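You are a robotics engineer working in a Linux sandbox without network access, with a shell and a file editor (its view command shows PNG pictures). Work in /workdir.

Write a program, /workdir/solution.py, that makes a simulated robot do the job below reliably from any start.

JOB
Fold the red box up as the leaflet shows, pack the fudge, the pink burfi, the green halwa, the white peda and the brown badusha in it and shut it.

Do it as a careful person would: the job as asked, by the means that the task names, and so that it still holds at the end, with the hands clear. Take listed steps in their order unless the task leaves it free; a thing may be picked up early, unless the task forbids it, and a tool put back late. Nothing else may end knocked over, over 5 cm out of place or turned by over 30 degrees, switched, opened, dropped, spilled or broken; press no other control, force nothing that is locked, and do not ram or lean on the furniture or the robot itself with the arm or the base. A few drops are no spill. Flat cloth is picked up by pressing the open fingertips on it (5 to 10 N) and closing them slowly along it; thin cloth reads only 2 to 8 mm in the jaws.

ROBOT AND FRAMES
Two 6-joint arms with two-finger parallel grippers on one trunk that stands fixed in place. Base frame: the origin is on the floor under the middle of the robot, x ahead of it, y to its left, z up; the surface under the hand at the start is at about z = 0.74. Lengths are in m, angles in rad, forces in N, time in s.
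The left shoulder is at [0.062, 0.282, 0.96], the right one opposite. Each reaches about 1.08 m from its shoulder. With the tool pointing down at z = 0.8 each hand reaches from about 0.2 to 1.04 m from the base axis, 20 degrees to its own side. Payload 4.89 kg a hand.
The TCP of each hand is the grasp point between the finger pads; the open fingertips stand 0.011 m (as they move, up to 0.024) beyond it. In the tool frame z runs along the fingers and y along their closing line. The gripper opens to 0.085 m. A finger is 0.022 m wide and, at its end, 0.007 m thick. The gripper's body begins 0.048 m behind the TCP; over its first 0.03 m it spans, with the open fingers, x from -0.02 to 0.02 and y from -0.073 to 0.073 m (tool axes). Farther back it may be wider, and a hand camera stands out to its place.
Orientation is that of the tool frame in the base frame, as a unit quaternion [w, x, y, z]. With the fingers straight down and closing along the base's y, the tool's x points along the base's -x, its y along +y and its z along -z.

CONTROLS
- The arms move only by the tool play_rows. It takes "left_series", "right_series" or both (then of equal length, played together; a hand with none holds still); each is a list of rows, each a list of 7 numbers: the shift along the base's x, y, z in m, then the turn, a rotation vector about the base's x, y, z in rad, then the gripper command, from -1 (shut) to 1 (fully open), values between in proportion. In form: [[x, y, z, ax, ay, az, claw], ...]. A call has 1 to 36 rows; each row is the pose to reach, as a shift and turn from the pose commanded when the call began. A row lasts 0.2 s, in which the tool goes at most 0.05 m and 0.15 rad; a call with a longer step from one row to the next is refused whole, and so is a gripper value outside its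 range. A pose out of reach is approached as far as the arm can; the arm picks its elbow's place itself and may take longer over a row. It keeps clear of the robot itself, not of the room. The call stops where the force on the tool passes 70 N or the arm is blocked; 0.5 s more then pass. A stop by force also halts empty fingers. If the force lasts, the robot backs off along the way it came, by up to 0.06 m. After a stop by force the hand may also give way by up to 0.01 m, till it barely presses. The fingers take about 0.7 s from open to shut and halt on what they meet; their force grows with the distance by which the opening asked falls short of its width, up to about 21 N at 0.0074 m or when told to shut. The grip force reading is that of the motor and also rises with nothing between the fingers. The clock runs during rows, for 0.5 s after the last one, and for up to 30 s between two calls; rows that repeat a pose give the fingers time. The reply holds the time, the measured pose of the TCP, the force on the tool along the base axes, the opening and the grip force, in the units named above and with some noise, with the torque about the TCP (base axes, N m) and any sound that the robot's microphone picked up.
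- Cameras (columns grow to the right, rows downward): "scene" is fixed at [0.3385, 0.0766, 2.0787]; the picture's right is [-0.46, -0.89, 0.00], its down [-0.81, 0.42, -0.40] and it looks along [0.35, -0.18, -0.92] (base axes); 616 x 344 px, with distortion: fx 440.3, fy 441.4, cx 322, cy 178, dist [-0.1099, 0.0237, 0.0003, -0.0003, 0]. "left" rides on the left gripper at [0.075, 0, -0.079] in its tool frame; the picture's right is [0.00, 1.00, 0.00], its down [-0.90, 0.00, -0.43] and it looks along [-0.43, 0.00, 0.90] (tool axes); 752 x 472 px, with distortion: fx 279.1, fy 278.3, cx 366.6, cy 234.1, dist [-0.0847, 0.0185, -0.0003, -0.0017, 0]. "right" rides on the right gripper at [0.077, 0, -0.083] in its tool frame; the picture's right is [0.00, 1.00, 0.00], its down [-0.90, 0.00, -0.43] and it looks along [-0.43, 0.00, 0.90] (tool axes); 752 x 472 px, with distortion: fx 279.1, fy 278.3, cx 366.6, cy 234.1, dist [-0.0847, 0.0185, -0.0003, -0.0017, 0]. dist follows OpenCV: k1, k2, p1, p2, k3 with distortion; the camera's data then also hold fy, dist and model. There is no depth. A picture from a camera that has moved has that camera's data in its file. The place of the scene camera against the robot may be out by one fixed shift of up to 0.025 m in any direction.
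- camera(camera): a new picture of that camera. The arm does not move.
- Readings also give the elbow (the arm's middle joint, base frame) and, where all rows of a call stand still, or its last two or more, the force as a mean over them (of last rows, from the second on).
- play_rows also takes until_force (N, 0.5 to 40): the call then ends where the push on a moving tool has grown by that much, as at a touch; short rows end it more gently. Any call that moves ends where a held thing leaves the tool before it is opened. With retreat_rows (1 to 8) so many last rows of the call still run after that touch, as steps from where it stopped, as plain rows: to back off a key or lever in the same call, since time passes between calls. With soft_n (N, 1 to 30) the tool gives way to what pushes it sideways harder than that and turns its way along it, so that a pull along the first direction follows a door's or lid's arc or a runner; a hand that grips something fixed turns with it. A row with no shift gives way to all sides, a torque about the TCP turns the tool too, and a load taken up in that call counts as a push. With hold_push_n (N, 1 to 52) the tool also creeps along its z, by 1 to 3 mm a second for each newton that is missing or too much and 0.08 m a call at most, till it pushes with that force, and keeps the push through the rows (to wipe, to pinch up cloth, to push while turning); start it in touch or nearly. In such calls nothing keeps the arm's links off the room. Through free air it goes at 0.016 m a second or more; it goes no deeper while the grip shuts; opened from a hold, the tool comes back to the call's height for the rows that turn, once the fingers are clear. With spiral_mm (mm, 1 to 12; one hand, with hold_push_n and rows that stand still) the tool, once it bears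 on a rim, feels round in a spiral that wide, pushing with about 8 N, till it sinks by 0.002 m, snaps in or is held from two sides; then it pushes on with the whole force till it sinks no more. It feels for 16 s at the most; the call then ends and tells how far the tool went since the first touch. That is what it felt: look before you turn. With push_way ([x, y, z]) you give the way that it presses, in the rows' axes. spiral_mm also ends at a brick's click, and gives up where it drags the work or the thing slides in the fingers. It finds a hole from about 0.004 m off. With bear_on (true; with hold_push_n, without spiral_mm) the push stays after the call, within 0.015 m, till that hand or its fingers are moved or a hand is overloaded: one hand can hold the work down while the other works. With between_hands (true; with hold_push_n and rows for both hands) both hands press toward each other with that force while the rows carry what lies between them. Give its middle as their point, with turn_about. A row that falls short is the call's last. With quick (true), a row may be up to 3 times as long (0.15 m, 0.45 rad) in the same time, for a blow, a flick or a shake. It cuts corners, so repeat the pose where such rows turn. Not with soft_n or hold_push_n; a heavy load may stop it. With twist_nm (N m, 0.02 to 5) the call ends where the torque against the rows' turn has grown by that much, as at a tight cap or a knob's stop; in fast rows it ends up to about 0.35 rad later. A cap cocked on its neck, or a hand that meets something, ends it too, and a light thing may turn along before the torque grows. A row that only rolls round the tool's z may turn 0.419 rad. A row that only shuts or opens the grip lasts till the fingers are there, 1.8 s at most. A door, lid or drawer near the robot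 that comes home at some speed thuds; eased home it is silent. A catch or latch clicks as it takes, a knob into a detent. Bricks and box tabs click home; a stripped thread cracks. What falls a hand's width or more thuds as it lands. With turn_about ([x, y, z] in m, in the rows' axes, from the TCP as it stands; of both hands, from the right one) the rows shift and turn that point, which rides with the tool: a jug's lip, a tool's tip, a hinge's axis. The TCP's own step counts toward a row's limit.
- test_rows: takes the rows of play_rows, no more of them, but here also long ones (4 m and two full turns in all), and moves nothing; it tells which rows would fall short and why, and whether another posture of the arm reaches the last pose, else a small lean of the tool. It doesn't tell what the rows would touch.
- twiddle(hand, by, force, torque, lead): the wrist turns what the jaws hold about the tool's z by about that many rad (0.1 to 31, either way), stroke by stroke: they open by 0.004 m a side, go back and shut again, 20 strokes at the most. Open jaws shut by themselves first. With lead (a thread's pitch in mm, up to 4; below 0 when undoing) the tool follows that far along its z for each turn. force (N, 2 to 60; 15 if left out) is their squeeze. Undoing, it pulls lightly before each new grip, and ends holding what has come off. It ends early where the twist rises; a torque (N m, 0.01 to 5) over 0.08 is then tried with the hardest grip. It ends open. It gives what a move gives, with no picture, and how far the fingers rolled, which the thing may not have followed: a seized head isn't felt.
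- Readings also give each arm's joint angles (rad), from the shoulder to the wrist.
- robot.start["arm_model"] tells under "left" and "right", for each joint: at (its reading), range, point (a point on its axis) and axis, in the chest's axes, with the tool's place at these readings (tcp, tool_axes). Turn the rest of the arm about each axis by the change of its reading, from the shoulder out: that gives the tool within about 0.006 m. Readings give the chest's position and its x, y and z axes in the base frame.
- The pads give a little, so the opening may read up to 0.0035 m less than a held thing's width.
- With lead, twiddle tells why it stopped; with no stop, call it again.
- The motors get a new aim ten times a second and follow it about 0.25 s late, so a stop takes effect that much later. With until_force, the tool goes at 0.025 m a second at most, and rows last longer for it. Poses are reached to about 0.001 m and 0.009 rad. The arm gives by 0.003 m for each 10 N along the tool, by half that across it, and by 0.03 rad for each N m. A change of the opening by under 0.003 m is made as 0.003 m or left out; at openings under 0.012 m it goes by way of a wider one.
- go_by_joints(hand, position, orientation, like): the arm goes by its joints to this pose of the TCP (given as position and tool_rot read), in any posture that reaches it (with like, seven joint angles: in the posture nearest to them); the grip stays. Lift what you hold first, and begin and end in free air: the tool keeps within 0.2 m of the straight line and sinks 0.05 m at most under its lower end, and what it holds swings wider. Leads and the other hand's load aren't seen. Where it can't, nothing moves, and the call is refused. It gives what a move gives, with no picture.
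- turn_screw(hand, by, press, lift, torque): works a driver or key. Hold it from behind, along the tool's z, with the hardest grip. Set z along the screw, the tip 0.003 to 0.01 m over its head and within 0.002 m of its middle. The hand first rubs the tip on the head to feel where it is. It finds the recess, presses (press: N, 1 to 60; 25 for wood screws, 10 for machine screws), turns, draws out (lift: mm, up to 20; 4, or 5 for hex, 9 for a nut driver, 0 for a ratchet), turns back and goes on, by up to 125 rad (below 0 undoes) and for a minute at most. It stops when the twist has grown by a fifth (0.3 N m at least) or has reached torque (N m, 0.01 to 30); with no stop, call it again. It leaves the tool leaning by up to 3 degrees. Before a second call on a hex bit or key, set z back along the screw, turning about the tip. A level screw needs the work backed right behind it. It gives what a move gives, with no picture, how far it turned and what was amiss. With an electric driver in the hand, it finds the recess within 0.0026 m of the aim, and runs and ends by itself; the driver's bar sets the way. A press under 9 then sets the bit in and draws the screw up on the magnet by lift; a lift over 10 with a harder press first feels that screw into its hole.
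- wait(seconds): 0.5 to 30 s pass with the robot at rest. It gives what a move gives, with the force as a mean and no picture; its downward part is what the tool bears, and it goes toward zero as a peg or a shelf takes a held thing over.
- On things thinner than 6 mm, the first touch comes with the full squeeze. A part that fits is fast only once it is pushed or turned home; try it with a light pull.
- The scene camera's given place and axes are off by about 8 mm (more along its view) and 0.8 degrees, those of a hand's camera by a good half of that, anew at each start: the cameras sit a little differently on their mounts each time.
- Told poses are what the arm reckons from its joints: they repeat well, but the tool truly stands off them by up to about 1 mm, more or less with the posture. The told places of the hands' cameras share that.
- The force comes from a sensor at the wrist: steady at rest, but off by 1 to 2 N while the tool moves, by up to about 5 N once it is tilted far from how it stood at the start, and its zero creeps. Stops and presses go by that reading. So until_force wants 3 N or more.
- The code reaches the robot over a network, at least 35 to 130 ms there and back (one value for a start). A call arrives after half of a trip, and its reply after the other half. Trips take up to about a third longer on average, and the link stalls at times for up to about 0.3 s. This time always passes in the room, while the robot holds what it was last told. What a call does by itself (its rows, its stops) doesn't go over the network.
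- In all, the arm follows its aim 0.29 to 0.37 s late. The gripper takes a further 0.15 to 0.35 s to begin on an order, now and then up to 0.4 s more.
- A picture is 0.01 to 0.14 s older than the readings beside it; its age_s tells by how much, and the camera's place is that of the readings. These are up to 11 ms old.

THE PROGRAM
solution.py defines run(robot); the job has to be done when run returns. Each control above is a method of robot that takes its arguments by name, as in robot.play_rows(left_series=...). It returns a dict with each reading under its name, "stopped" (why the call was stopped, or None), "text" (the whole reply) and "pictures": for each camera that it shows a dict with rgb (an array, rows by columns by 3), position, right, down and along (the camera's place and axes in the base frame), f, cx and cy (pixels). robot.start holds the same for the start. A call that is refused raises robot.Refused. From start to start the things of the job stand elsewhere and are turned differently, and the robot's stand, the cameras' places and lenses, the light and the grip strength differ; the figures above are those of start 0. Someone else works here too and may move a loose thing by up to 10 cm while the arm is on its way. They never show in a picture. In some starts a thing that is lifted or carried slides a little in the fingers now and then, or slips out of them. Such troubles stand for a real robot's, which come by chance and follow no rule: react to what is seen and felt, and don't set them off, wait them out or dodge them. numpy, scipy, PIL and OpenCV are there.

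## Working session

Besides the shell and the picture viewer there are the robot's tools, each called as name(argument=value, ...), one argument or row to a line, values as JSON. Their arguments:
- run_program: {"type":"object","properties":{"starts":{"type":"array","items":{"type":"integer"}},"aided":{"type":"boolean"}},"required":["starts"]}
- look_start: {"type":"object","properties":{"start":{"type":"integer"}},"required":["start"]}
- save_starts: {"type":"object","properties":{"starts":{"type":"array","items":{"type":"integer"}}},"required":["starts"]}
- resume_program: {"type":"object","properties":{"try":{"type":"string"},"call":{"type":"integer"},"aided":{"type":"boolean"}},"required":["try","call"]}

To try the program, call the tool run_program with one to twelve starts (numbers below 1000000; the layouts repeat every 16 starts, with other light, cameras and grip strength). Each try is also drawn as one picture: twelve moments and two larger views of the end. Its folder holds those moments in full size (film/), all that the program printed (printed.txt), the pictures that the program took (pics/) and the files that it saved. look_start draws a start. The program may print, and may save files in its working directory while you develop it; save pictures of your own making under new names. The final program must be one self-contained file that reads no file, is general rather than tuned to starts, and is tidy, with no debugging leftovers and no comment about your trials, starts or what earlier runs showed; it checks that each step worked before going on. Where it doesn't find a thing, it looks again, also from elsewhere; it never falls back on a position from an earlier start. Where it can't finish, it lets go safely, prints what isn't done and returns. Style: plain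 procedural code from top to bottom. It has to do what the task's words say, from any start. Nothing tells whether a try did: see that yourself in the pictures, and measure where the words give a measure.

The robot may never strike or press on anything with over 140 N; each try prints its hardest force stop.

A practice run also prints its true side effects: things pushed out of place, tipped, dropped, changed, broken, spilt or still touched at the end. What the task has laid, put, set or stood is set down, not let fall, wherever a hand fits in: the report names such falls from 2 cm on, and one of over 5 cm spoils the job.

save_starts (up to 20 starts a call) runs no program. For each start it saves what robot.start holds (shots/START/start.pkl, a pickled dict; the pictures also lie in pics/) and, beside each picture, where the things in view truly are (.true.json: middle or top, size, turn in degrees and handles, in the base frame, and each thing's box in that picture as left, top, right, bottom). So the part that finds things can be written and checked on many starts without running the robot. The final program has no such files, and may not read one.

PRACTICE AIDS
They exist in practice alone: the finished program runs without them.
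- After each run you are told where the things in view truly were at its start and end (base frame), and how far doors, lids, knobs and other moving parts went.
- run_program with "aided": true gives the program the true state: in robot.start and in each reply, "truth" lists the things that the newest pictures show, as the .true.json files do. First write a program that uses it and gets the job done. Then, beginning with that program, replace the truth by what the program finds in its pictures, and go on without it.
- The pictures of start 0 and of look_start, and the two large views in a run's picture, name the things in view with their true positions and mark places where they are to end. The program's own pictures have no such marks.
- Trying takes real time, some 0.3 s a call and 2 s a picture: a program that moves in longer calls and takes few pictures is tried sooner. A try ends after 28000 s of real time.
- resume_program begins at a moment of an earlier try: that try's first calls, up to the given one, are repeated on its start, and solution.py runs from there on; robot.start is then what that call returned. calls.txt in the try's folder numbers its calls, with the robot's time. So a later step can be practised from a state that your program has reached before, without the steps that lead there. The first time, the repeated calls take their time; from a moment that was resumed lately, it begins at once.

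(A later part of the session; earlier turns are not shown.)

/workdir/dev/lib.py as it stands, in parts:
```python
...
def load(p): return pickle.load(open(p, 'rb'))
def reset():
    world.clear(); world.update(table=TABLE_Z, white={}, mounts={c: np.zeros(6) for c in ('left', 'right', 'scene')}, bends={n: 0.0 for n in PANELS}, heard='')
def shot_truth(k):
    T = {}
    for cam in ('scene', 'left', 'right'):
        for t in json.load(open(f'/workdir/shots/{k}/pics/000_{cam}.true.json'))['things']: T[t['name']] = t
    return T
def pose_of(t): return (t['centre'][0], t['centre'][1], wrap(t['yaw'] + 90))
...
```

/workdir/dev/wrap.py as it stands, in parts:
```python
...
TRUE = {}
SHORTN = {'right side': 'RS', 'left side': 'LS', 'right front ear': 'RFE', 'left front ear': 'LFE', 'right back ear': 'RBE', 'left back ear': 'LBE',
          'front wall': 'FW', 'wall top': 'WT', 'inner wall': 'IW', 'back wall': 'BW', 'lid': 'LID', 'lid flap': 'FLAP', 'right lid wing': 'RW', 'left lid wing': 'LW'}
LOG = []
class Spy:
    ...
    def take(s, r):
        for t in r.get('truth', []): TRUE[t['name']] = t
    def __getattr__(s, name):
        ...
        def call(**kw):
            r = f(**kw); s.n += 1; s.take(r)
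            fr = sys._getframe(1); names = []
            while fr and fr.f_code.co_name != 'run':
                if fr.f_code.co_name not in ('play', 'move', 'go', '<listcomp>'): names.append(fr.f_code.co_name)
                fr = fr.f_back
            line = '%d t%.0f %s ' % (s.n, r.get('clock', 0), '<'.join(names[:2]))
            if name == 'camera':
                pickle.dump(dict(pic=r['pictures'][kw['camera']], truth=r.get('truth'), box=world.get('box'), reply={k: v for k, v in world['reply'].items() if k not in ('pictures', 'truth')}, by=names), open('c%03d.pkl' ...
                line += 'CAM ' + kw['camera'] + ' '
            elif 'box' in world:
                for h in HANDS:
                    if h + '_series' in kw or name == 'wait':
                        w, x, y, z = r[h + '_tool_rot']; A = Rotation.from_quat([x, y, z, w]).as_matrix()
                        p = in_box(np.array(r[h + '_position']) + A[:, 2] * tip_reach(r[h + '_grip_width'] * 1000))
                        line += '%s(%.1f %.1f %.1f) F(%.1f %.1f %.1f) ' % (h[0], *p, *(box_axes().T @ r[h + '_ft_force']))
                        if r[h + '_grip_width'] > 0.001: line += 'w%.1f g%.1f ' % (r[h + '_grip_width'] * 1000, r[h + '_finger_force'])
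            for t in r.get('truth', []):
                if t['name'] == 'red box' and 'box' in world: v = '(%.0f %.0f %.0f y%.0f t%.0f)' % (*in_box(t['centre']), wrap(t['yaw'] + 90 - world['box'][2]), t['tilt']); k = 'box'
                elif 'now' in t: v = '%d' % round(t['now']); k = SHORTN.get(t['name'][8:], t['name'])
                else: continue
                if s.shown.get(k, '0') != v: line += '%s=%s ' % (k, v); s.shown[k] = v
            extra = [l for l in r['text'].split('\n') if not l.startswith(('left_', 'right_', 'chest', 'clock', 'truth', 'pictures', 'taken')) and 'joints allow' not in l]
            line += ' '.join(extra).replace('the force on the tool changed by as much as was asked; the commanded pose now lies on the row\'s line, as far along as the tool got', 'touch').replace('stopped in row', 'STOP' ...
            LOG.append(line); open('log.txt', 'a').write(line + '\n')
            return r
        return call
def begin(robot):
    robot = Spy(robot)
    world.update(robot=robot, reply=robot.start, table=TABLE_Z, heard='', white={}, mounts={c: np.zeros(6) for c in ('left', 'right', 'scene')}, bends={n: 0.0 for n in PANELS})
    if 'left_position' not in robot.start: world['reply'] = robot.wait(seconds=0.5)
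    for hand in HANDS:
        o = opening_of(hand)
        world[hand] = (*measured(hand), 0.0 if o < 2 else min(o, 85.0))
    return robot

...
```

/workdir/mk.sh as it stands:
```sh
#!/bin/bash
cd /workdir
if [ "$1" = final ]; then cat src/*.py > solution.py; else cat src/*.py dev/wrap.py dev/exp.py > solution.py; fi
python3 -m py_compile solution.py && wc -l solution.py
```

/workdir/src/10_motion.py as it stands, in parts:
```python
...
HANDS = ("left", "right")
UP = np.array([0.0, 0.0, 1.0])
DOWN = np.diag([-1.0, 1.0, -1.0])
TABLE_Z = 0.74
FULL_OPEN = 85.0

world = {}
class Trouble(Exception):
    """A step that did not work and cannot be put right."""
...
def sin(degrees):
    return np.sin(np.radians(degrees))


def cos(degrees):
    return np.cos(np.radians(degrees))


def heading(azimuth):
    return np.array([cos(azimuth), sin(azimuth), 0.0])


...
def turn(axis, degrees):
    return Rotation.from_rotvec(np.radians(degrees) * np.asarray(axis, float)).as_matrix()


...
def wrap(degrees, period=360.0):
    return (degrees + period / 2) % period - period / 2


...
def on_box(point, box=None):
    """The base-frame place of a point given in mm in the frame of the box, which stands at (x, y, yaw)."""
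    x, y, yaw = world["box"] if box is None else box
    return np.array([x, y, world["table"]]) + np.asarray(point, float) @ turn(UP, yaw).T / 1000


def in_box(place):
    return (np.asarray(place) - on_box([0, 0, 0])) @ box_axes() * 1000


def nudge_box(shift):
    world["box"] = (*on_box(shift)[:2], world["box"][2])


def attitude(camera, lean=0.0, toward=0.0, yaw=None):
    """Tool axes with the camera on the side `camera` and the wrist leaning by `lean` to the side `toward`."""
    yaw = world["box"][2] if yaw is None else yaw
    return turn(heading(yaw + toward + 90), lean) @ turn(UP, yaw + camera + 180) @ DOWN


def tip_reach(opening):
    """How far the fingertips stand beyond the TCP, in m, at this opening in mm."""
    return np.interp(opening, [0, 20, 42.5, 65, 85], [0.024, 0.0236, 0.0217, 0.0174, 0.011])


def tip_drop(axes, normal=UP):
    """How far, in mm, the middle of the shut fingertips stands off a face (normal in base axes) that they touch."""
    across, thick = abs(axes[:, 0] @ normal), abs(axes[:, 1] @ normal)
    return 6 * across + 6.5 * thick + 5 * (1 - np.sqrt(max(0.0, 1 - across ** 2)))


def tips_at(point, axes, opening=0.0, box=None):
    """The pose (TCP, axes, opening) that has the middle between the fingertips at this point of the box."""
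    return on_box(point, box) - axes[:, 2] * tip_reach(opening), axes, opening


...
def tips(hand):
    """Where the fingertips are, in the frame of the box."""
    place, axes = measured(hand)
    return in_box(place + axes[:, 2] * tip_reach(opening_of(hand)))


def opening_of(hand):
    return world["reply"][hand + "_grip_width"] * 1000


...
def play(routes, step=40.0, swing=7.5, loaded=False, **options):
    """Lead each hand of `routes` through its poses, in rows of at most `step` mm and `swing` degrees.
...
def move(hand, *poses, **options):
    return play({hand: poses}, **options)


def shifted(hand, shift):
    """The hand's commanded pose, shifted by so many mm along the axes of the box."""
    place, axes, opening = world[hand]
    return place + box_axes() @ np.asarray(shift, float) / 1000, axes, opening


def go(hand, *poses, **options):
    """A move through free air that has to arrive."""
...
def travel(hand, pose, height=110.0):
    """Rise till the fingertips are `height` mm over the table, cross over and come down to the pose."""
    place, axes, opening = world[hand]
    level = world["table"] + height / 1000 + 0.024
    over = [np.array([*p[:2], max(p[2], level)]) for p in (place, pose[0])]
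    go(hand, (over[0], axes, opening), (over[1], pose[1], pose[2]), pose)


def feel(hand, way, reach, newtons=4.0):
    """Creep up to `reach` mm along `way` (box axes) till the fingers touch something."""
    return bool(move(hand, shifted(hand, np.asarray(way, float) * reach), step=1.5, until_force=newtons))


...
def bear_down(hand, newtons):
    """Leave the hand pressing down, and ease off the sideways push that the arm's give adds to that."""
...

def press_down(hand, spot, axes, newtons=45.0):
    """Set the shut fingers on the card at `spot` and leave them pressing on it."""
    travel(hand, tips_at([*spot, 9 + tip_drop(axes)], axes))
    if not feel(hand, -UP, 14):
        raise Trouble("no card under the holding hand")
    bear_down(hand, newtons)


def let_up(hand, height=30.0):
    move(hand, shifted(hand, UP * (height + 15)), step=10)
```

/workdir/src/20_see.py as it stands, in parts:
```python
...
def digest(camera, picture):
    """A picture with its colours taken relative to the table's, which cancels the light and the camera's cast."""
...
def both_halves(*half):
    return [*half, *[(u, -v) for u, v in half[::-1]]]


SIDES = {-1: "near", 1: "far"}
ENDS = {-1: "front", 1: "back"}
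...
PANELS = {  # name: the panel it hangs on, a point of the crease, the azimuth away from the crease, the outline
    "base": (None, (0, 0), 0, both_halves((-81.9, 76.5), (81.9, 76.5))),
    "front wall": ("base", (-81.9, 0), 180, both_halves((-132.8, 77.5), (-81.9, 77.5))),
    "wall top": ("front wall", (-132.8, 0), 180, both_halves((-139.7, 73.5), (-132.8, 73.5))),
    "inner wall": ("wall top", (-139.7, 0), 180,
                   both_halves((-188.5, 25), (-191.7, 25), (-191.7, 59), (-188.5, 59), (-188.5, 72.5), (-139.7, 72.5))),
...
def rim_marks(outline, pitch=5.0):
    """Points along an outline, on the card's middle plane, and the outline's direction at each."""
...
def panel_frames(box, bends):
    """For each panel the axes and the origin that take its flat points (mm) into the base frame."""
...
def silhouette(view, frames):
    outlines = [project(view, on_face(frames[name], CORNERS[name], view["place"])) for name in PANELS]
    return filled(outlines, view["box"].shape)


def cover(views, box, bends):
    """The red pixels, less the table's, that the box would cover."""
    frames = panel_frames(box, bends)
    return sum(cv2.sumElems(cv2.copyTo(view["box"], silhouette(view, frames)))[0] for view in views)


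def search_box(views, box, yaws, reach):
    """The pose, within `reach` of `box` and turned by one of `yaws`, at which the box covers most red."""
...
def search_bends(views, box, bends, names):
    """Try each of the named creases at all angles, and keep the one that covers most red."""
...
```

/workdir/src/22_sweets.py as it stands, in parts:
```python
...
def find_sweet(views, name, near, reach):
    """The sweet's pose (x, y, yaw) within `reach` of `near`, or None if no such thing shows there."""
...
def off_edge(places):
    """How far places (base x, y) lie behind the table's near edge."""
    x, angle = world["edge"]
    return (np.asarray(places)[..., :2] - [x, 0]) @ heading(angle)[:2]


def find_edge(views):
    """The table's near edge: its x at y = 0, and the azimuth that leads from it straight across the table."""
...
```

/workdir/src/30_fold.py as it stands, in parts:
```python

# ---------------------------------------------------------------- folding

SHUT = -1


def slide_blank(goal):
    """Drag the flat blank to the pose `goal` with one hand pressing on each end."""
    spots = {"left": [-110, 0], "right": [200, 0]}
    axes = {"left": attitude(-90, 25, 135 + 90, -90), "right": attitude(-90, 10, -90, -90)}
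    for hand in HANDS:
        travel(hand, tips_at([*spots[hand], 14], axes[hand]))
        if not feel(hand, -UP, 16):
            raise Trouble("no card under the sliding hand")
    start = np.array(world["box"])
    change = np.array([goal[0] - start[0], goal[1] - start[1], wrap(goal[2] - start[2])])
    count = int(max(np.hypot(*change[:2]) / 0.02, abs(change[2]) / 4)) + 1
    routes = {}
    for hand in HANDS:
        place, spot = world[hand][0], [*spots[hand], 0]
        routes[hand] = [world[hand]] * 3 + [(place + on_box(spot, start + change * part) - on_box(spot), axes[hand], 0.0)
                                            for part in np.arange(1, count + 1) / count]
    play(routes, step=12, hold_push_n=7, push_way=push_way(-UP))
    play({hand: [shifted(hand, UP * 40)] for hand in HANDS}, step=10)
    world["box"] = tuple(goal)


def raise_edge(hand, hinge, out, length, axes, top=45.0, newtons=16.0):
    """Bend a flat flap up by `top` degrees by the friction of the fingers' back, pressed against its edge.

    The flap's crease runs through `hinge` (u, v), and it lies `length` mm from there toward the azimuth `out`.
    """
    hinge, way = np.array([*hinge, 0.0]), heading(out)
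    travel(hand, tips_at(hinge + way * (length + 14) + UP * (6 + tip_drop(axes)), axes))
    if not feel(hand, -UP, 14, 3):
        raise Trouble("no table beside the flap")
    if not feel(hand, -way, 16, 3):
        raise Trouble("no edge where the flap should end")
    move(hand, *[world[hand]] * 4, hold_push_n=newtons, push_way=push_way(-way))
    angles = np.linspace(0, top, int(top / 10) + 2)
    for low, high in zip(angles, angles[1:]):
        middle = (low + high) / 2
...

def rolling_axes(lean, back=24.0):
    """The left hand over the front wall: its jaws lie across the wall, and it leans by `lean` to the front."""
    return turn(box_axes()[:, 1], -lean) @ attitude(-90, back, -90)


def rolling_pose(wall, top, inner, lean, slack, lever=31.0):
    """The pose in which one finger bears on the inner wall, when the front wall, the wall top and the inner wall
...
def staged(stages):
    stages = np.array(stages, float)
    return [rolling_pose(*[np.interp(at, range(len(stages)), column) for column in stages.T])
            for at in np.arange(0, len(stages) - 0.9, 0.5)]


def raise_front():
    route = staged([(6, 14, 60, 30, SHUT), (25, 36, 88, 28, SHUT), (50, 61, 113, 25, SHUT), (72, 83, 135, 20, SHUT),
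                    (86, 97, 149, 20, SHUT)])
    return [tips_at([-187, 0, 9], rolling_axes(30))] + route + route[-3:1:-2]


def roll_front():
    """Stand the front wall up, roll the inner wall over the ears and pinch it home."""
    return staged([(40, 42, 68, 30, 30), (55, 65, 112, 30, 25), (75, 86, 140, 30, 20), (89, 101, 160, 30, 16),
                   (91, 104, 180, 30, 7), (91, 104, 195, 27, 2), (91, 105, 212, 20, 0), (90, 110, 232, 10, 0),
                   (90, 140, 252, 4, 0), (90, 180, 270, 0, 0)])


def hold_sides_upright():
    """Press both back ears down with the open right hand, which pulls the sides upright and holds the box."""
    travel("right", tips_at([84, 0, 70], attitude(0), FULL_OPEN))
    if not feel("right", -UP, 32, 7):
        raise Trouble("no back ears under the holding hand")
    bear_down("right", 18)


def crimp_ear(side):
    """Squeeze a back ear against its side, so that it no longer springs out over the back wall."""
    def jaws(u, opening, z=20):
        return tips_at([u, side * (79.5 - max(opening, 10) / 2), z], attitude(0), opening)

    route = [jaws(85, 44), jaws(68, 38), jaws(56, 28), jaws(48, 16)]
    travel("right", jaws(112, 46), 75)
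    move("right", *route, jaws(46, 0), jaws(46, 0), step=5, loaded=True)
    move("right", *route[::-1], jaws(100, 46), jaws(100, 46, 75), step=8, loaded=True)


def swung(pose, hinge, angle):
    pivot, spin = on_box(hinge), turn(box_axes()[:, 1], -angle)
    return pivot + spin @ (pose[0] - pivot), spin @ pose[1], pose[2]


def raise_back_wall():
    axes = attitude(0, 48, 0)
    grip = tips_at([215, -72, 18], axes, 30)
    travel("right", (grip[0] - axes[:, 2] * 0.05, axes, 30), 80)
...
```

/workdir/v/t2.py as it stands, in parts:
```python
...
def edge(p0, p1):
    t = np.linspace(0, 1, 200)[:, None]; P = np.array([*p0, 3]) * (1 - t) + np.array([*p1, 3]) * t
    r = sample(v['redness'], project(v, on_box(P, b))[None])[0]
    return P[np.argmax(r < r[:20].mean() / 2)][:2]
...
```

```bash
cd /workdir && python3 - <<'E'
s=open('src/10_motion.py').read()
s=s.replace('''def nudge_box(shift):
    world["box"] = (*on_box(shift)[:2], world["box"][2])


''','''def apart(one, other):
    """How far apart, in mm, two poses of the box put its ends."""
    ends = [[-140, 0, 0], [280, 0, 0]]
    return np.linalg.norm(on_box(ends, one) - on_box(ends, other), axis=1).max() * 1000


def follow(pose, before, after):
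    """A hand's pose at the box, taken along as the box goes from one pose to another."""
    spin = turn(UP, after[2] - before[2])
    return on_box([0, 0, 0], after) + spin @ (pose[0] - on_box([0, 0, 0], before)), spin @ pose[1], pose[2]


''')
s=s.replace('''def tips_at(point, axes, opening=0.0, box=None):
    """The pose (TCP, axes, opening) that has the middle between the fingertips at this point of the box."""
    return on_box(point, box) - axes[:, 2] * tip_reach(opening), axes, opening
''','''def tips_at(point, axes, opening=0.0):
    """The pose (TCP, axes, opening) that has the middle between the fingertips at this point of the box."""
    return on_box(point) - axes[:, 2] * tip_reach(opening), axes, opening


def above(pose, height):
    """The pose, raised as far as it takes to have the fingertips `height` mm over the table."""
    return np.array([*pose[0][:2], max(pose[0][2], world["table"] + height / 1000 + 0.024)]), *pose[1:]


def spare_reach(hand, pose):
    """How much farther, in m, the arm could stretch from this pose."""
    wrist = pose[0] - pose[1][:, 2] * 0.242 - SHOULDERS[hand]
    offset = np.sign(SHOULDERS[hand][1]) * np.arcsin(0.134 / np.hypot(*wrist[:2]))
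    normal = heading(np.degrees(np.arctan2(wrist[1], wrist[0]) + offset) + 90)
    wrist, link = wrist - normal * (wrist @ normal), np.cross(normal, pose[1][:, 2])
    return 0.817 - min(np.linalg.norm(wrist + link * sign / np.linalg.norm(link)) for sign in (-0.1, 0.1))
''')
s=s.replace('''TABLE_Z = 0.74
''','''SHOULDERS = {"left": np.array([0.06, 0.42, 0.96]), "right": np.array([0.06, -0.42, 0.96])}
TABLE_Z = 0.74
''')
s=s.replace('''    place, axes, opening = world[hand]
    level = world["table"] + height / 1000 + 0.024
    over = [np.array([*p[:2], max(p[2], level)]) for p in (place, pose[0])]
    go(hand, (over[0], axes, opening), (over[1], pose[1], pose[2]), pose)
''','''    go(hand, above(world[hand], height), above(pose, height), pose)


def set_jaws(hand, opening):
    move(hand, (*world[hand][:2], float(opening)), loaded=True)
''')
i=s.index('def press_down')
s=s[:i]+'''def let_up(hand, height=45.0):
    move(hand, shifted(hand, UP * height), step=10)
'''
open('src/10_motion.py','w').write(s)
E
cat > src/25_look.py <<'E'


# ---------------------------------------------------------------- keeping track of the things

def sees_box(views, box, bends):
    """Whether the pictures show red, and hardly any table, where the box is taken to be."""
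    frames = panel_frames(box, bends)
    inside = np.concatenate([view["box"][silhouette(view, frames) > 0] for view in views])
    return (inside > 0).sum() > 1500 and (inside < 0).sum() < 0.08 * (inside > 0).sum()


def look(*creases):
    """Find the box anew, wherever it has got to, and measure the named creases."""
    for yaws, reach in ((range(-24, 25, 6), 0.16), (range(0, 360, 6), 0.6), (range(0, 360, 6), 0.6)):
        views = take("left", "right", "scene")
        box, bends = world["box"], world["bends"]
        found = search_box(views, box, yaws, reach)
        if apart(found, box) > 12:
            found = search_box(views, found, range(-4, 5, 2), 0.04)
            box = max((box, found), key=lambda pose: cover(views, pose, bends))
        bends = search_bends(views, box, bends, creases)
        box, bends, count = fit_box(views, box, bends, [name for name in bends if bends[name] or name in creases])
        if count > 80 and sees_box(views, box, bends):
            world.update(box=box, bends=bends)
            return views
        if reach > 0.5:
            stand_back()
        creases = list(PANELS)[1:]
    raise Trouble("the box is not to be seen")


def stand_back():
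    """Let go, and take both hands up to where their cameras have the whole table in view."""
    for hand in HANDS:
        if world["pinching"] == hand:
            set_jaws(hand, 30)
    world.update(pinching=None, holding=None)
    play({hand: [above(world[hand], 240)] for hand in HANDS}, step=25)
    play({"left": [(np.array([0.8, 0.17, 1.12]), DOWN, 0.0)], "right": [(np.array([0.74, -0.27, 1.12]), DOWN, 0.0)]})


def overlook(*creases, u=60.0):
    """Look at the box with the right hand's camera from high above it."""
    pose = tips_at([u, 60, 200], attitude(-90))
    move("right", above(world["right"], 130), above(pose, 130))
    return look(*creases)


def reach_for(hand, pose, height=110.0):
    """Travel to a pose at the box while nothing holds it, with another look from just above."""
    start = world["box"]
    move(hand, above(world[hand], height), above(pose, height))
    look()
    if apart(start, world["box"]) > 15:
        raise Trouble("the box was moved")
    travel(hand, follow(pose, start, world["box"]), height)


def find_sweets(views, names, reach=0.14):
    """Find these sweets anew, each near where it was seen last. Returns those that do not show."""
    found = {name: find_sweet(views, name, np.array(world["sweets"][name]), reach) for name in names}
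    world["sweets"].update({name: pose for name, pose in found.items() if pose})
    return [name for name in names if not found[name]]


def note_tray(views):
    """The tray lies under the row of sweets. Keep points along its rim, and the sweets' own places."""
    middle = find_sweet(views, "green halwa", np.array([0.85, 0.1]), 0.7)
    if middle is None:
        return False
    world["sweets"] = dict.fromkeys(SWEETS, middle)
    if find_sweets(views, SWEETS, 0.24):
        return False
    places = np.array([pose[:2] for pose in world["sweets"].values()])
    along, across = np.linalg.svd(places - places.mean(axis=0))[2]
    rim = rim_marks(both_halves((-150, 60), (150, 60)), 10)[0][:, :2] / 1000
    world["tray"] = np.vstack([places.mean(axis=0) + rim @ [along, across], places])
    return True


def survey():
    """Find the blank, the table's near edge and the tray."""
    first = [digest(camera, picture) for camera, picture in world["robot"].start["pictures"].items()]
    stand_back()
    for shift in (0.07, -0.16, 0.0):
        views = take("left", "right", "scene")
        world["edge"] = find_edge(first + views)
        box = search_box(views, (0.75, -0.15, 0.0), range(0, 360, 6), 0.7)
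        world["box"] = fit_box(views, box, world["bends"], calibrate=("left", "right", "scene"))[0]
        if sees_box(views, world["box"], world["bends"]) and note_tray(views):
            return
        play({hand: [(world[hand][0] + [shift, 0, 0], DOWN, 0.0)] for hand in HANDS})
    raise Trouble("the blank or a sweet is not to be seen")


def calibrate():
    """Work out how the cameras sit on their mounts, from views of the flat blank with the hands turned two ways."""
    for _ in range(3):
        views = []
        for left, right in (((-215, 0, 0), (330, 0, 180)), ((-150, 50, -90), (90, 70, -90))):
            poses = {"left": tips_at([*left[:2], 170], attitude(left[2], 15, 215)),
                     "right": tips_at([*right[:2], 180], attitude(right[2]))}
            play({hand: [above(world[hand], 130), poses[hand]] for hand in HANDS})
            before = world["box"]
            views += look()
        if apart(before, world["box"]) < 10:
            for _ in range(2):
                world["box"] = fit_box(views, world["box"], world["bends"], calibrate=("left", "right", "scene"))[0]
            return
    raise Trouble("the blank does not lie still")


# ---------------------------------------------------------------- where to work

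BLANK = [(-138, 138, 128), (-192, 328, 78), (138, 280, 115)]


def clearance(box, zones):
    """How far, in mm, the tray stays off these zones (from u, to u, half width) of a box at this pose."""
    u, v = ((world["tray"] - box[:2]) @ turn(UP, box[2])[:2, :2] * 1000).T
    return min(np.maximum.reduce([low - u, u - high, np.abs(v) - half]).min() for low, high, half in zones)


def best_place(duties, zones, depths, y):
    """The pose of the box, near this y and along the table's edge, at which the hands reach all their `duties`
    and the tray is out of the `zones`. `depths` are the distances from the edge to choose from, the best first."""
    def cost(box):
        spare = min(spare_reach(hand, follow(pose, world["box"], box)) for hand, pose in duties) * 1000
        return (max(0, 25 - spare) ** 2 + max(0, -clearance(box, zones)) ** 2 * 0.5 + abs(box[1] - y) * 300
                + abs(off_edge(box[:2]) - depths[0]) * 3000 + abs(box[2] + 90 - angle) * 8)

    x, angle = world["edge"]
    places = [(x + (depth - side * sin(angle)) / cos(angle), side, angle - 90 + skew)
              for depth in depths for side in np.arange(-0.4, y + 0.05, 0.015) for skew in (-10, -5, 0, 5)]
    return min(places, key=cost)


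def way_round(goal, zones):
    """Poses that take the box to `goal` without pushing the tray."""
    start = np.array(world["box"])
    goal = np.array([*goal[:2], start[2] + wrap(goal[2] - start[2])])

    def route(aside):
        via = (start + goal) / 2 + [0, -aside, 0]
        count = int(apart(start, goal) / 30 + aside / 0.015) + 1
        return [a + (b - a) * part for a, b in ((start, via), (via, goal)) for part in np.arange(1, count + 1) / count]

    return max((route(aside) for aside in np.arange(0, 0.13, 0.02)),
               key=lambda poses: min(8, *[clearance(pose, zones) for pose in poses]))
E
python3 - <<'E'
s=open('/workdir/src/30_fold.py').read()
a=s.index('def slide_blank'); b=s.index('def rolling_axes'); c=s.index('def raise_front'); 
head='''

# ---------------------------------------------------------------- folding

SHUT = -1


def persist(step, *arguments):
    """Do a step, which raises Trouble where it has not worked. After trouble let go, look and try it again."""
    for tries_left in (3, 2, 1, 0):
        try:
            return step(*arguments)
        except Trouble:
            if not tries_left:
                raise
            stand_back()
            look(*[name for name, angle in world["bends"].items() if angle])


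def expect(least, **creases):
    """Look whether the creases that were just bent stand at `least` degrees or more."""
    creases = {name.replace("_", " "): angle for name, angle in creases.items()}
    world["bends"].update(creases)
    overlook(*creases, u=200.0 if "wing" in "".join(creases) or "flap" in creases else 60.0)
    for name in creases:
        if world["bends"][name] < least:
            raise Trouble(f"the {name} stands at only {world['bends'][name]:.0f} degrees")


def leaning_in(hand, spot, least):
    """The pose with the shut fingertips just over a spot of the card, leaning to the shoulder as far as need be."""
    toward = SHOULDERS[hand] - on_box([*spot, 0])
    for lean in range(least, 41, 5):
        axes = attitude(180, lean, np.degrees(np.arctan2(toward[1], toward[0])), 0)
        pose = tips_at([*spot, 10 + tip_drop(axes)], axes)
        if spare_reach(hand, above(pose, 110)) > 0.03:
            break
    return pose


def slide_blank():
    """Drag the blank to its working place with one hand pressing on each end, unless it lies there."""
    for again in range(5):
        goal, start = world["place"], world["box"]
        if apart(start, goal) < 12 + 3 * again:
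            return
        if world["holding"]:
            let_go()
        spots = {"left": (-162, 0), "right": max([(215, 0), (215, 50), (215, -50), (150, 50), (150, -50)],
                                                 key=lambda spot: min(off_edge(on_box([*spot, 0])), 0.04))}
        poses = {}
        for hand in HANDS:
            toward = SHOULDERS[hand] - on_box([*spots[hand], 0])
            poses[hand] = leaning_in(hand, spots[hand], 25 if hand == "left" else 10)
        play({hand: [above(world[hand], 110), above(poses[hand], 110)] for hand in HANDS})
        look()
        if apart(start, world["box"]) > 15:
            continue
        for hand in HANDS:
            go(hand, poses[hand])
            if not feel(hand, -UP, 16):
                raise Trouble("no card under the sliding hand")
        look()
        held = {hand: tips(hand) * [1, 1, 0] for hand in HANDS}
        if any(np.hypot(*(held[hand][:2] - spots[hand])) > 20 for hand in HANDS):
            raise Trouble("the blank was moved")
        routes = {hand: [world[hand]] * 3 + [(world[hand][0] + on_box(held[hand], box) - on_box(held[hand]), *world[hand][1:])
                                             for box in way_round(goal, BLANK)] for hand in HANDS}
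        play(routes, step=12, hold_push_n=7, push_way=push_way(-UP))
        play({hand: [shifted(hand, UP * 40), shifted(hand, UP * 110)] for hand in HANDS}, step=20)
        world["box"] = goal
        look()
    if apart(world["box"], world["place"]) > 35:
        raise Trouble("the blank does not slide to its working place")


def lay_out():
    duties = [("right", tips_at([55, 152, 30], attitude(-90))), ("right", tips_at([-85, 118, 85], attitude(0))),
              ("left", tips_at([-60, 0, 80], rolling_axes(0))), ("left", tips_at([-50, 0, 110], attitude(-90, 35, 200)))]
    world["place"] = best_place(duties, [(-148, 148, 150), (-240, 340, 88)], np.arange(0.155, 0.11, -0.01), -0.19)
    slide_blank()
    calibrate()


def hold(hand, spot, axes, newtons=45.0):
    """Set the shut fingers on the card at `spot` and leave them pressing on it, unless they are there."""
    if world["holding"] == (hand, spot):
        return
    let_go()
    reach_for(hand, tips_at([*spot, 9 + tip_drop(axes)], axes))
    if not feel(hand, -UP, 14):
        raise Trouble("no card under the holding hand")
    bear_down(hand, newtons)
    world["holding"] = hand, spot
    look()
    if np.hypot(*(tips(hand)[:2] - spot)) > 15:
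        raise Trouble("the box was moved")


def let_go():
    if world["holding"]:
        let_up(world["holding"][0])
    if world["pinching"]:
        set_jaws("left", 30)
        let_up("left", 60)
    world.update(holding=None, pinching=None)


def raise_edge(hand, hinge, out, length, axes, top=45.0, newtons=16.0):
    """Bend a flat flap up by `top` degrees by the friction of the fingers' back, pressed against its edge.

    The flap's crease runs through `hinge` (u, v), and it lies `length` mm from there toward the azimuth `out`.
    """
    hinge, way = np.array([*hinge, 0.0]), heading(out)
    beside = hinge + way * (length + 12) + UP * tip_drop(axes)
    travel(hand, tips_at(beside + UP * 5, axes))
    if off_edge(on_box(beside)) < 0.008 or not feel(hand, -UP, 9, 3):
        move(hand, tips_at(beside + UP * 0.3, axes), step=3)
    for _ in range(3):
        if not feel(hand, -way, (tips(hand) - hinge) @ way - length + 1, 3):
            raise Trouble("no edge where the flap should end")
        if (tips(hand) - hinge) @ way < length + 8.5:
            break
    move(hand, *[world[hand]] * 4, hold_push_n=newtons, push_way=push_way(-way))
    angles = np.linspace(0, top, int(top / 10) + 2)
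    for low, high in zip(angles, angles[1:]):
        middle = (low + high) / 2
        chord = (UP * cos(middle) - way * sin(middle)) * length * np.radians(high - low)
        move(hand, shifted(hand, chord), step=np.linalg.norm(chord) / 4, hold_push_n=newtons,
             push_way=push_way(-way * cos(middle) - UP * sin(middle)))
    move(hand, shifted(hand, way * (length * (1 - cos(top)) + 20)), step=8)


def over_fold(hinge, out, length, axes, end):
    """Sweep a raised flap over with the narrow side of the fingers, so far that it springs back to upright."""
    hinge, way = np.array([*hinge, 1.5]), heading(out)
    travel("right", tips_at(hinge + way * (length + 20) + UP * 4, axes), 65)
    if not feel("right", -way, length * 0.4 + 9, 3) and world["bends"].get("none", 0) < 1:
        raise Trouble("the flap did not come up")
    hinge = hinge + way * ((tips("right") - hinge) @ way - 11 - length * cos(20))
    route = []
    for angle in np.arange(20, 90, 7):
        across = length * cos(angle) + 11 - np.interp(angle, [20, 60], [2.0, -1.0])
        route.append(hinge + way * across + UP * max(1.5, length * sin(angle) - np.interp(angle, [20, 50], [15, 10])))
    for angle in np.linspace(90, end, 11):
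        radius = length - 9
        corner = way * (radius * cos(angle) + 6.5 * sin(angle)) + UP * (radius * sin(angle) - 6.5 * cos(angle))
        route.append(hinge + corner + way * 6 - UP * 5)
    move("right", *[tips_at(point, axes) for point in route], step=8, loaded=True)
    back = route[:-12:-2] + [route[-11] + way * 25]
    move("right", *[tips_at(point, axes) for point in back], tips_at(back[-1] + UP * 40, axes), step=12)


def fold_side(side):
    name = SIDES[side] + " side"
    slide_blank()
    hold("left", (-50, 0), attitude(-90, 35, 200))
    if world["bends"][name] < 12:
        raise_edge("right", (10, 76.5 * side), 90 * side, 51, attitude(0))
    over_fold((55, 76.5 * side), 90 * side, 51, attitude(-90), 158)
    expect(58, **{name: 72.0})


def fold_ear(end, side):
    """Sweep the ear at this end (-1 front, 1 back) of this side (-1 near, 1 far) round into the box."""
    slide_blank()
    if end > 0:
        hold("left", (-50, 0), attitude(-90, 35, 200))
    else:
        hold("left", (-170, -45 * side), attitude(-90, 25, 195), 35)
    hinge, axes = np.array([78.5 * end, 76.5 * side, 20.0]), attitude(-90 if end > 0 else 0)
    route = [hinge + 40 * np.array([end * cos(angle), -side * sin(angle), 0]) for angle in np.linspace(-85, 145, 17)]
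    travel("right", tips_at(route[0], axes), 85)
    move("right", *[tips_at(point, axes) for point in route], step=10, loaded=True)
    back = route[-2:7:-2]
    move("right", *[tips_at(point, axes) for point in back], tips_at(back[-1] + UP * 55, axes), step=15)
    expect(55, **{f"{SIDES[side]} {ENDS[end]} ear": 78.0})


'''
mid=s[b:c]
tail='''def raise_front():
    """Lift the inner wall off the table, and push the front wall up by it so that its crease takes a set."""
    slide_blank()
    if not world["holding"] or world["holding"][0] == "left":
        let_go()
        travel("left", tips_at([-215, 0, 110], rolling_axes(0)))
    hold("right", (50, 15), attitude(0, 15, 0), 40)
    if world["bends"]["inner wall"] < 12:
        raise_edge("left", (-137, 0), 180, 51.5, rolling_axes(0), 56)
    go("left", shifted("left", [-20, 0, 0]), tips_at([-215, 0, 10], rolling_axes(30)))
    route = staged([(6, 14, 60, 30, SHUT), (25, 36, 88, 28, SHUT), (50, 61, 113, 25, SHUT), (72, 83, 135, 20, SHUT),
                    (82, 93, 145, 20, SHUT)])
    move("left", tips_at([-187, 0, 9], rolling_axes(30)), *route, step=6, loaded=True)
    move("left", *route[-3:1:-2], step=8, loaded=True)
    go("left", shifted("left", [-25, 0, 0]), rolling_pose(40, 42, 68, 30, 30))
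    let_go()
    expect(25, front_wall=45.0)
    world["bends"]["inner wall"] = 26.0


def roll_front():
    """Stand the front wall up, roll the inner wall over the ears and pinch it down.

    The open right hand presses on both back ears meanwhile, which pulls the sides upright and holds the box.
    """
    reach_for("right", tips_at([84, 0, 70], attitude(0), FULL_OPEN))
    if not feel("right", -UP, 32, 7):
        raise Trouble("no back ears under the holding hand")
    bear_down("right", 18)
    world["holding"] = "right", "ears"
    world["bends"].update({"near side": 90.0, "far side": 90.0})
    look()
    route = staged([(40, 42, 68, 30, 30), (55, 65, 112, 30, 25), (75, 86, 140, 30, 20), (89, 101, 160, 30, 16),
                    (91, 104, 180, 30, 7), (91, 104, 195, 27, 2), (91, 105, 212, 20, 0), (90, 110, 232, 10, 0),
                    (90, 140, 252, 4, 0), (90, 180, 270, 0, 0)])
    if np.linalg.norm(world["left"][0] - route[0][0]) > 0.015:
        travel("left", follow(route[0], world["box"], world["box"]))
    move("left", *route, step=3, swing=2.5, loaded=True)
    world["pinching"] = "left"
    set_jaws("left", 0)
    set_jaws("left", 15)
    move("left", tips_at([-78.5, -4, 11], rolling_axes(0), 15), step=4, loaded=True)
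    set_jaws("left", 0)
    if not 7 < opening_of("left") < 12:
        raise Trouble("the inner wall did not roll over")
    world["bends"].update({"front wall": 90.0, "wall top": 85.0, "inner wall": 95.0, "near front ear": 90.0, "far front ear": 90.0})


def click_front():
    """Press the wall's top down beside the pinching hand, till the inner wall's tabs click into their slots."""
    let_up("right", 65)
    world["holding"] = None
    look()
    travel("right", tips_at([-79, 45, 68], attitude(0, 30, 20)))
    if not feel("right", -UP, 16):
        raise Trouble("no wall top under the pressing hand")
    world["heard"] = ""
    bear_down("right", 25)
    for opening in (14, 0, 40):
        set_jaws("left", opening)
    let_up("right", 65)
    if "click" not in world["heard"]:
        raise Trouble("the inner wall's tabs did not click home")
    world["pinching"] = None


'''
rest=s[s.index('def crimp_ear'):]
open('/workdir/src/30_fold.py','w').write(head+mid+tail+rest)
w=open('/workdir/dev/wrap.py').read()
w=w.replace("heard='', white={}","heard='', holding=None, pinching=None, white={}")
w+='''
MINE = {'near side': 'right side', 'far side': 'left side', 'near front ear': 'right front ear', 'far front ear': 'left front ear', 'near back ear': 'right back ear', 'far back ear': 'left back ear',
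        'flap': 'lid flap', 'near wing': 'right lid wing', 'far wing': 'left lid wing'}
def note(*a): open('log.txt', 'a').write(' '.join(map(str, a)) + '\\n')
_look, _fit_box, _sees_box, _stand_back = look, fit_box, sees_box, stand_back
DBG = {}
def fit_box(*a, **k):
    r = _fit_box(*a, **k); DBG['count'] = r[2]; return r
def sees_box(views, box, bends):
    frames = panel_frames(box, bends)
    inside = np.concatenate([view["box"][silhouette(view, frames) > 0] for view in views])
    DBG['share'] = (inside < 0).sum() / max(1, (inside > 0).sum()); ok = _sees_box(views, box, bends)
    if not ok: note('  !! sees_box fails', DBG, np.round(box, 3))
    return ok
def look(*creases):
    views = _look(*creases); line = '  LOOK n%d s%.3f ' % (DBG['count'], DBG['share'])
    if 'red box' in TRUE:
        t = TRUE['red box']; line += 'err(%.1f %.1f y%.1f) ' % (*in_box(t['centre'])[:2], wrap(t['yaw'] + 90 - world['box'][2]))
    for n, a in world['bends'].items():
        t = TRUE.get('red box ' + MINE.get(n, n))
        if n == 'base': continue
        if n in creases or (t and 'now' in t and abs(t['now'] - a) > 8): line += '%s %.0f/%s ' % (SHORTN[MINE.get(n, n)], a, t and round(t['now']))
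    note(line); save_world(); return views
def save_world():
    pickle.dump({k: v for k, v in world.items() if k not in ('robot', 'reply')}, open('w%03d.pkl' % world['robot'].n, 'wb'))
def stand_back():
    e = sys.exc_info()[1]
    if e: note('  !! TROUBLE', e)
    _stand_back()
'''
w=w.replace("            LOG.append(line); open('log.txt', 'a').write(line + '\\n')","            if name != 'camera' or '=' in line: open('log.txt', 'a').write(line + '\\n')")
open('/workdir/dev/wrap.py','w').write(w)
E
cat > dev/exp.py <<'E'

def run(robot):
    begin(robot)
    try:
        survey(); note('edge', world['edge'], np.round(world['box'], 3))
        persist(lay_out); note('place', np.round(world['place'], 3), np.round(world['box'], 3))
        for side in SIDES: persist(fold_side, side)
        for end, side in ((1, -1), (1, 1), (-1, 1), (-1, -1)): persist(fold_ear, end, side)
        persist(raise_front)
        roll_front()
        click_front()
        overlook()
    except Trouble as e:
        note('  !! FAILED', e)
    save_world(); angles()
E
./mk.sh; cat lg; cat > v/t5.py <<'E'
exec(open('/workdir/dev/lib.py').read())
for k in range(16):
    reset(); s = load(f'/workdir/shots/{k}/start.pkl'); T = shot_truth(k)
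    views = [digest(c, s['pictures'][c]) for c in ('left', 'right', 'scene')]
    world['box']=pose_of(T['red box']); world['edge']=find_edge(views); ok=note_tray(views); t0=time.time()
    duties = [("right", tips_at([55, 152, 30], attitude(-90))), ("right", tips_at([-85, 118, 85], attitude(0))),
              ("left", tips_at([-60, 0, 80], rolling_axes(0))), ("left", tips_at([-50, 0, 110], attitude(-90, 35, 200)))]
    Z=[(-148, 148, 150), (-240, 340, 88)]
    p = best_place(duties, Z, np.arange(0.155, 0.11, -0.01), -0.19)
    r=way_round(p,BLANK)
    print(k, ok, np.array(p), 'depth %.3f'%off_edge(p[:2]), [round(spare_reach(h,follow(q,world['box'],p))*1000) for h,q in duties], 'clear %.0f start %.0f way %.0f'%(clearance(p,Z),clearance(world['box'],BLANK),min(clearance(q,BLANK) for q in r)), len(r), '%.1f'%(time.time()-t0))
E
python3 v/t5.py
```

```text
1164 solution.py
#!/bin/bash
# lg [from [to]] : log of the newest run
d=$(ls -d /workdir/runs/* | tail -1); sed -n "${1:-1},${2:-\$}p" $d/log.txt
0 True [  0.75  -0.23 -91.  ] depth 0.155 [72, 63, 86, 125] clear 5 start 99 way 53 10 0.1
1 True [  0.76  -0.31 -94.5 ] depth 0.155 [80, 76, 30, 67] clear 4 start 13 way 16 12 0.1
2 True [  0.68  -0.34 -95.5 ] depth 0.155 [159, 156, 57, 102] clear 8 start 48 way 52 2 0.1
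3 True [  0.76  -0.19 -90.  ] depth 0.155 [55, 41, 111, 147] clear 10 start 18 way 24 12 0.1
4 True [  0.73  -0.19 -94.  ] depth 0.155 [90, 65, 134, 162] clear 61 start 75 way 77 6 0.1
5 True [  0.73  -0.19 -91.5 ] depth 0.155 [82, 63, 130, 164] clear 16 start 40 way 41 8 0.1
6 True [  0.72  -0.19 -93.  ] depth 0.155 [101, 78, 143, 175] clear 75 start 68 way 66 14 0.1
7 True [  0.8   -0.26 -88.  ] depth 0.135 [23, 27, 28, 72] clear 210 start 29 way 42 18 0.1
8 True [  0.65  -0.19 -91.  ] depth 0.155 [166, 143, 191, 236] clear 90 start 79 way 88 8 0.1
9 True [  0.65  -0.19 -96.  ] depth 0.155 [170, 137, 190, 222] clear 62 start 228 way 98 12 0.1
10 True [  0.76  -0.22 -85.5 ] depth 0.155 [53, 53, 87, 136] clear 3 start 51 way 50 10 0.1
11 True [  0.65  -0.19 -88.5 ] depth 0.155 [158, 140, 186, 237] clear 160 start 109 way 113 18 0.1
12 True [  0.8   -0.25 -90.  ] depth 0.145 [27, 24, 42, 80] clear 87 start 31 way 39 12 0.1
13 True [  0.71  -0.29 -94.5 ] depth 0.155 [123, 114, 70, 110] clear 1 start 52 way 49 8 0.1
14 True [  0.76  -0.25 -91.5 ] depth 0.155 [65, 58, 69, 107] clear 11 start 31 way 33 12 0.1
15 True [  0.77  -0.2  -85.  ] depth 0.155 [44, 44, 94, 142] clear 4 start -12 way -5 26 0.1
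```

```bash
cd /workdir && cat > lg <<'E'
#!/bin/bash
# lg RUN_START [from [to]] : log of a run ; lg s RUN : short form of all starts of a run
if [ "$1" = s ]; then for d in /workdir/runs/$2_*; do echo "== $d"; grep -E "^  !!|^place|^edge|^note|short|would|heard|passed|blocked" $d/log.txt | cut -c1-${3:-200}; cat $d/printed.txt | tail -5 | cut -c1-400; done; exit; fi
d=$(ls -d /workdir/runs/$1* | tail -1); sed -n "${2:-1},${3:-\$}p" $d/log.txt | cut -c1-170
E
```

```text
(no output)
```

run_program(
  starts=[7,8],
  aided=true,
)

```text
start 7: the program ran to its end; ended at 428 s after 266 calls; force stops 0; side effects: none; picture: runs/042_start7/film.png
truly, at the start (base frame, m): red box middle [0.783, -0.029, 0.741], turned 170.0 degrees; fudge middle [0.848, 0.254, 0.755], turned -67.0 degrees; red box inside top [0.783, -0.03, 0.743], turned 170.0 degrees; pink burfi middle [0.898, 0.279, 0.754], turned -74.0 degrees; green halwa middle [0.953, 0.293, 0.754], turned -68.0 degrees; white peda middle [1.004, 0.318, 0.753], turned -70.0 degrees; brown badusha middle [1.058, 0.331, 0.754], turned -70.0 degrees; red box right back ear middle [0.664, -0.117, 0.741], turned to 0.0 degrees (shut 90.0, open 0.0); red box right side middle [0.682, -0.011, 0.741], turned to -0.0 degrees (shut 90.0, open 0.0); red box back wall middle [0.765, -0.134, 0.741], turned to -0.0 degrees (shut 90.0, open 0.0); red box right lid wing middle [0.657, -0.223, 0.741], turned to 0.0 degrees (shut 90.0, open 0.0); red box right front ear middle [0.7, 0.095, 0.741], turned to -0.0 degrees (shut 90.0, open 0.0); red box lid middle [0.748, -0.235, 0.741], turned to 0.0 degrees (shut 90.0, open 0.0); red box front wall middle [0.801, 0.077, 0.741], turned to -0.0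 degrees (shut 90.0, open 0.0); red box left back ear middle [0.865, -0.151, 0.741], turned to 0.0 degrees (shut 90.0, open 0.0); red box left side middle [0.884, -0.046, 0.741], turned to -0.0 degrees (shut 90.0, open 0.0)
truly, at the end (base frame, m): red box middle [0.786, -0.234, 0.742], turned -177.0 degrees; fudge middle [0.848, 0.254, 0.755], turned -67.0 degrees; red box inside top [0.786, -0.236, 0.743], turned -177.0 degrees; pink burfi middle [0.898, 0.279, 0.754], turned -74.0 degrees; green halwa middle [0.953, 0.293, 0.754], turned -68.0 degrees; white peda middle [1.004, 0.318, 0.753], turned -70.0 degrees; brown badusha middle [1.058, 0.331, 0.754], turned -70.0 degrees; red box inner wall middle [0.782, -0.16, 0.768], turned to 97.9 degrees (shut 90.0, open 0.0); red box front wall middle [0.781, -0.153, 0.767], turned to 89.5 degrees (shut 90.0, open 0.0); red box wall top middle [0.782, -0.156, 0.793], turned to 81.2 degrees (shut 90.0, open 0.0); red box right front ear middle [0.734, -0.159, 0.768], turned to 89.6 degrees (shut 90.0, open 0.0); red box right side middle [0.709, -0.239, 0.767], turned to 88.8 degrees (shut 90.0, open 0.0); red box left side middle [0.863, -0.23, 0.767], turned to 88.8 degrees (shut 90.0, open 0.0); red box right back ear middle [0.742, -0.32, 0.768], turned to 81.0 degrees (shut 90.0, open 0.0); red box left back ear middle [0.84, -0.315, 0.768], turned to 79.1 degrees (shut 90.0, open 0.0); red box back wall middle [0.792, -0.341, 0.742], turned to -0.2 degrees (shut 90.0, open 0.0)
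truly, parts that move: red box right back ear turns from 90 (shut) to 0 (open) degrees: 0 at the start, -27.8 to 158.6 on the way, 81 at the end; red box right side turns from 90 (shut) to 0 (open) degrees: -0 at the start, -0 to 147.5 on the way, 88.8 at the end; red box back wall turns from 90 (shut) to 0 (open) degrees: -0 at the start, -1.4 to -0 on the way, -0.2 at the end; red box right lid wing turns from 90 (shut) to 0 (open) degrees: 0 at the start, 0 to 0 on the way, 0 at the end; red box right front ear turns from 90 (shut) to 0 (open) degrees: -0 at the start, -27.8 to 154.3 on the way, 89.6 at the end; red box lid turns from 90 (shut) to 0 (open) degrees: 0 at the start, 0 to 0 on the way, -0 at the end; red box front wall turns from 90 (shut) to 0 (open) degrees: -0 at the start, -0.1 to 90.6 on the way, 89.5 at the end; red box left back ear turns from 90 (shut) to 0 (open) degrees: 0 at the start, -23.3 to 155.3 on the way, 79.1 at the end
{'RBE': 81, 'RS': 89, 'BW': 0, 'RW': 0, 'RFE': 90, 'LID': 0, 'FW': 90, 'LBE': 79, 'LS': 89, 'IW': 98, 'FLAP': 0, 'WT': 81, 'LW': 0, 'LFE': 90}

start 8: the program ran to its end; ended at 336 s after 212 calls; force stops 0; side effects: none; picture: runs/042_start8/film.png
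truly, at the start (base frame, m): red box middle [0.656, -0.122, 0.741], turned 161.0 degrees; fudge middle [0.68, 0.396, 0.755], turned -152.0 degrees; red box inside top [0.656, -0.123, 0.743], turned 161.0 degrees; pink burfi middle [0.709, 0.347, 0.754], turned -159.0 degrees; green halwa middle [0.727, 0.294, 0.754], turned -153.0 degrees; white peda middle [0.755, 0.246, 0.753], turned -155.0 degrees; brown badusha middle [0.773, 0.192, 0.754], turned -155.0 degrees; red box right side middle [0.56, -0.088, 0.741], turned to -0.0 degrees (shut 90.0, open 0.0); steel sweet tray middle [0.73, 0.294, 0.745], turned -155.0 degrees; red box back wall middle [0.621, -0.223, 0.741], turned to -0.0 degrees (shut 90.0, open 0.0); red box right back ear middle [0.525, -0.189, 0.741], turned to 0.0 degrees (shut 90.0, open 0.0); red box front wall middle [0.692, -0.02, 0.741], turned to -0.0 degrees (shut 90.0, open 0.0); red box right front ear middle [0.596, 0.014, 0.741], turned to -0.0 degrees (shut 90.0, open 0.0); red box left side middle [0.753, -0.156, 0.741], turned to -0.0 degrees (shut 90.0, open 0.0); red box wall top middle [0.702, 0.007, 0.741], turned to -0.0 degrees (shut 90.0, open 0.0); red box inner wall middle [0.711, 0.034, 0.741], turned to 0.0 degrees (shut 90.0, open 0.0)
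truly, at the end (base frame, m): red box middle [0.65, -0.189, 0.742], turned -179.0 degrees; fudge middle [0.68, 0.396, 0.755], turned -152.0 degrees; red box inside top [0.65, -0.191, 0.743], turned -179.0 degrees; pink burfi middle [0.709, 0.347, 0.754], turned -159.0 degrees; green halwa middle [0.727, 0.294, 0.754], turned -153.0 degrees; white peda middle [0.755, 0.246, 0.753], turned -155.0 degrees; brown badusha middle [0.773, 0.192, 0.754], turned -155.0 degrees; red box inner wall middle [0.649, -0.114, 0.768], turned to 95.0 degrees (shut 90.0, open 0.0); red box front wall middle [0.648, -0.107, 0.767], turned to 89.5 degrees (shut 90.0, open 0.0); red box wall top middle [0.649, -0.111, 0.793], turned to 84.2 degrees (shut 90.0, open 0.0); red box right front ear middle [0.601, -0.111, 0.768], turned to 89.6 degrees (shut 90.0, open 0.0); red box right side middle [0.573, -0.19, 0.767], turned to 89.0 degrees (shut 90.0, open 0.0); red box left side middle [0.727, -0.188, 0.767], turned to 89.0 degrees (shut 90.0, open 0.0); red box right back ear middle [0.602, -0.273, 0.768], turned to 80.3 degrees (shut 90.0, open 0.0); red box left back ear middle [0.7, -0.273, 0.768], turned to 77.9 degrees (shut 90.0, open 0.0); red box back wall middle [0.651, -0.296, 0.742], turned to -0.1 degrees (shut 90.0, open 0.0)
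truly, parts that move: red box right side turns from 90 (shut) to 0 (open) degrees: -0 at the start, -0 to 147.9 on the way, 89 at the end; red box back wall turns from 90 (shut) to 0 (open) degrees: -0 at the start, -0.4 to 0.1 on the way, -0.1 at the end; red box right back ear turns from 90 (shut) to 0 (open) degrees: 0 at the start, -28.3 to 159.3 on the way, 80.3 at the end; red box front wall turns from 90 (shut) to 0 (open) degrees: -0 at the start, -0.1 to 91.5 on the way, 89.5 at the end; red box right front ear turns from 90 (shut) to 0 (open) degrees: -0 at the start, -28.3 to 155.7 on the way, 89.6 at the end; red box left side turns from 90 (shut) to 0 (open) degrees: -0 at the start, -0 to 145.8 on the way, 89 at the end; red box wall top turns from 90 (shut) to 0 (open) degrees: -0 at the start, -0.1 to 85.3 on the way, 84.2 at the end; red box inner wall turns from 90 (shut) to 0 (open) degrees: 0 at the start, 0 to 129.6 on the way, 95 at the end
{'RS': 89, 'BW': 0, 'RBE': 80, 'FW': 90, 'RFE': 90, 'LS': 89, 'WT': 84, 'IW': 95, 'LBE': 78, 'LW': 0, 'LID': 0, 'RW': 0, 'FLAP': 0, 'LFE': 90}
```

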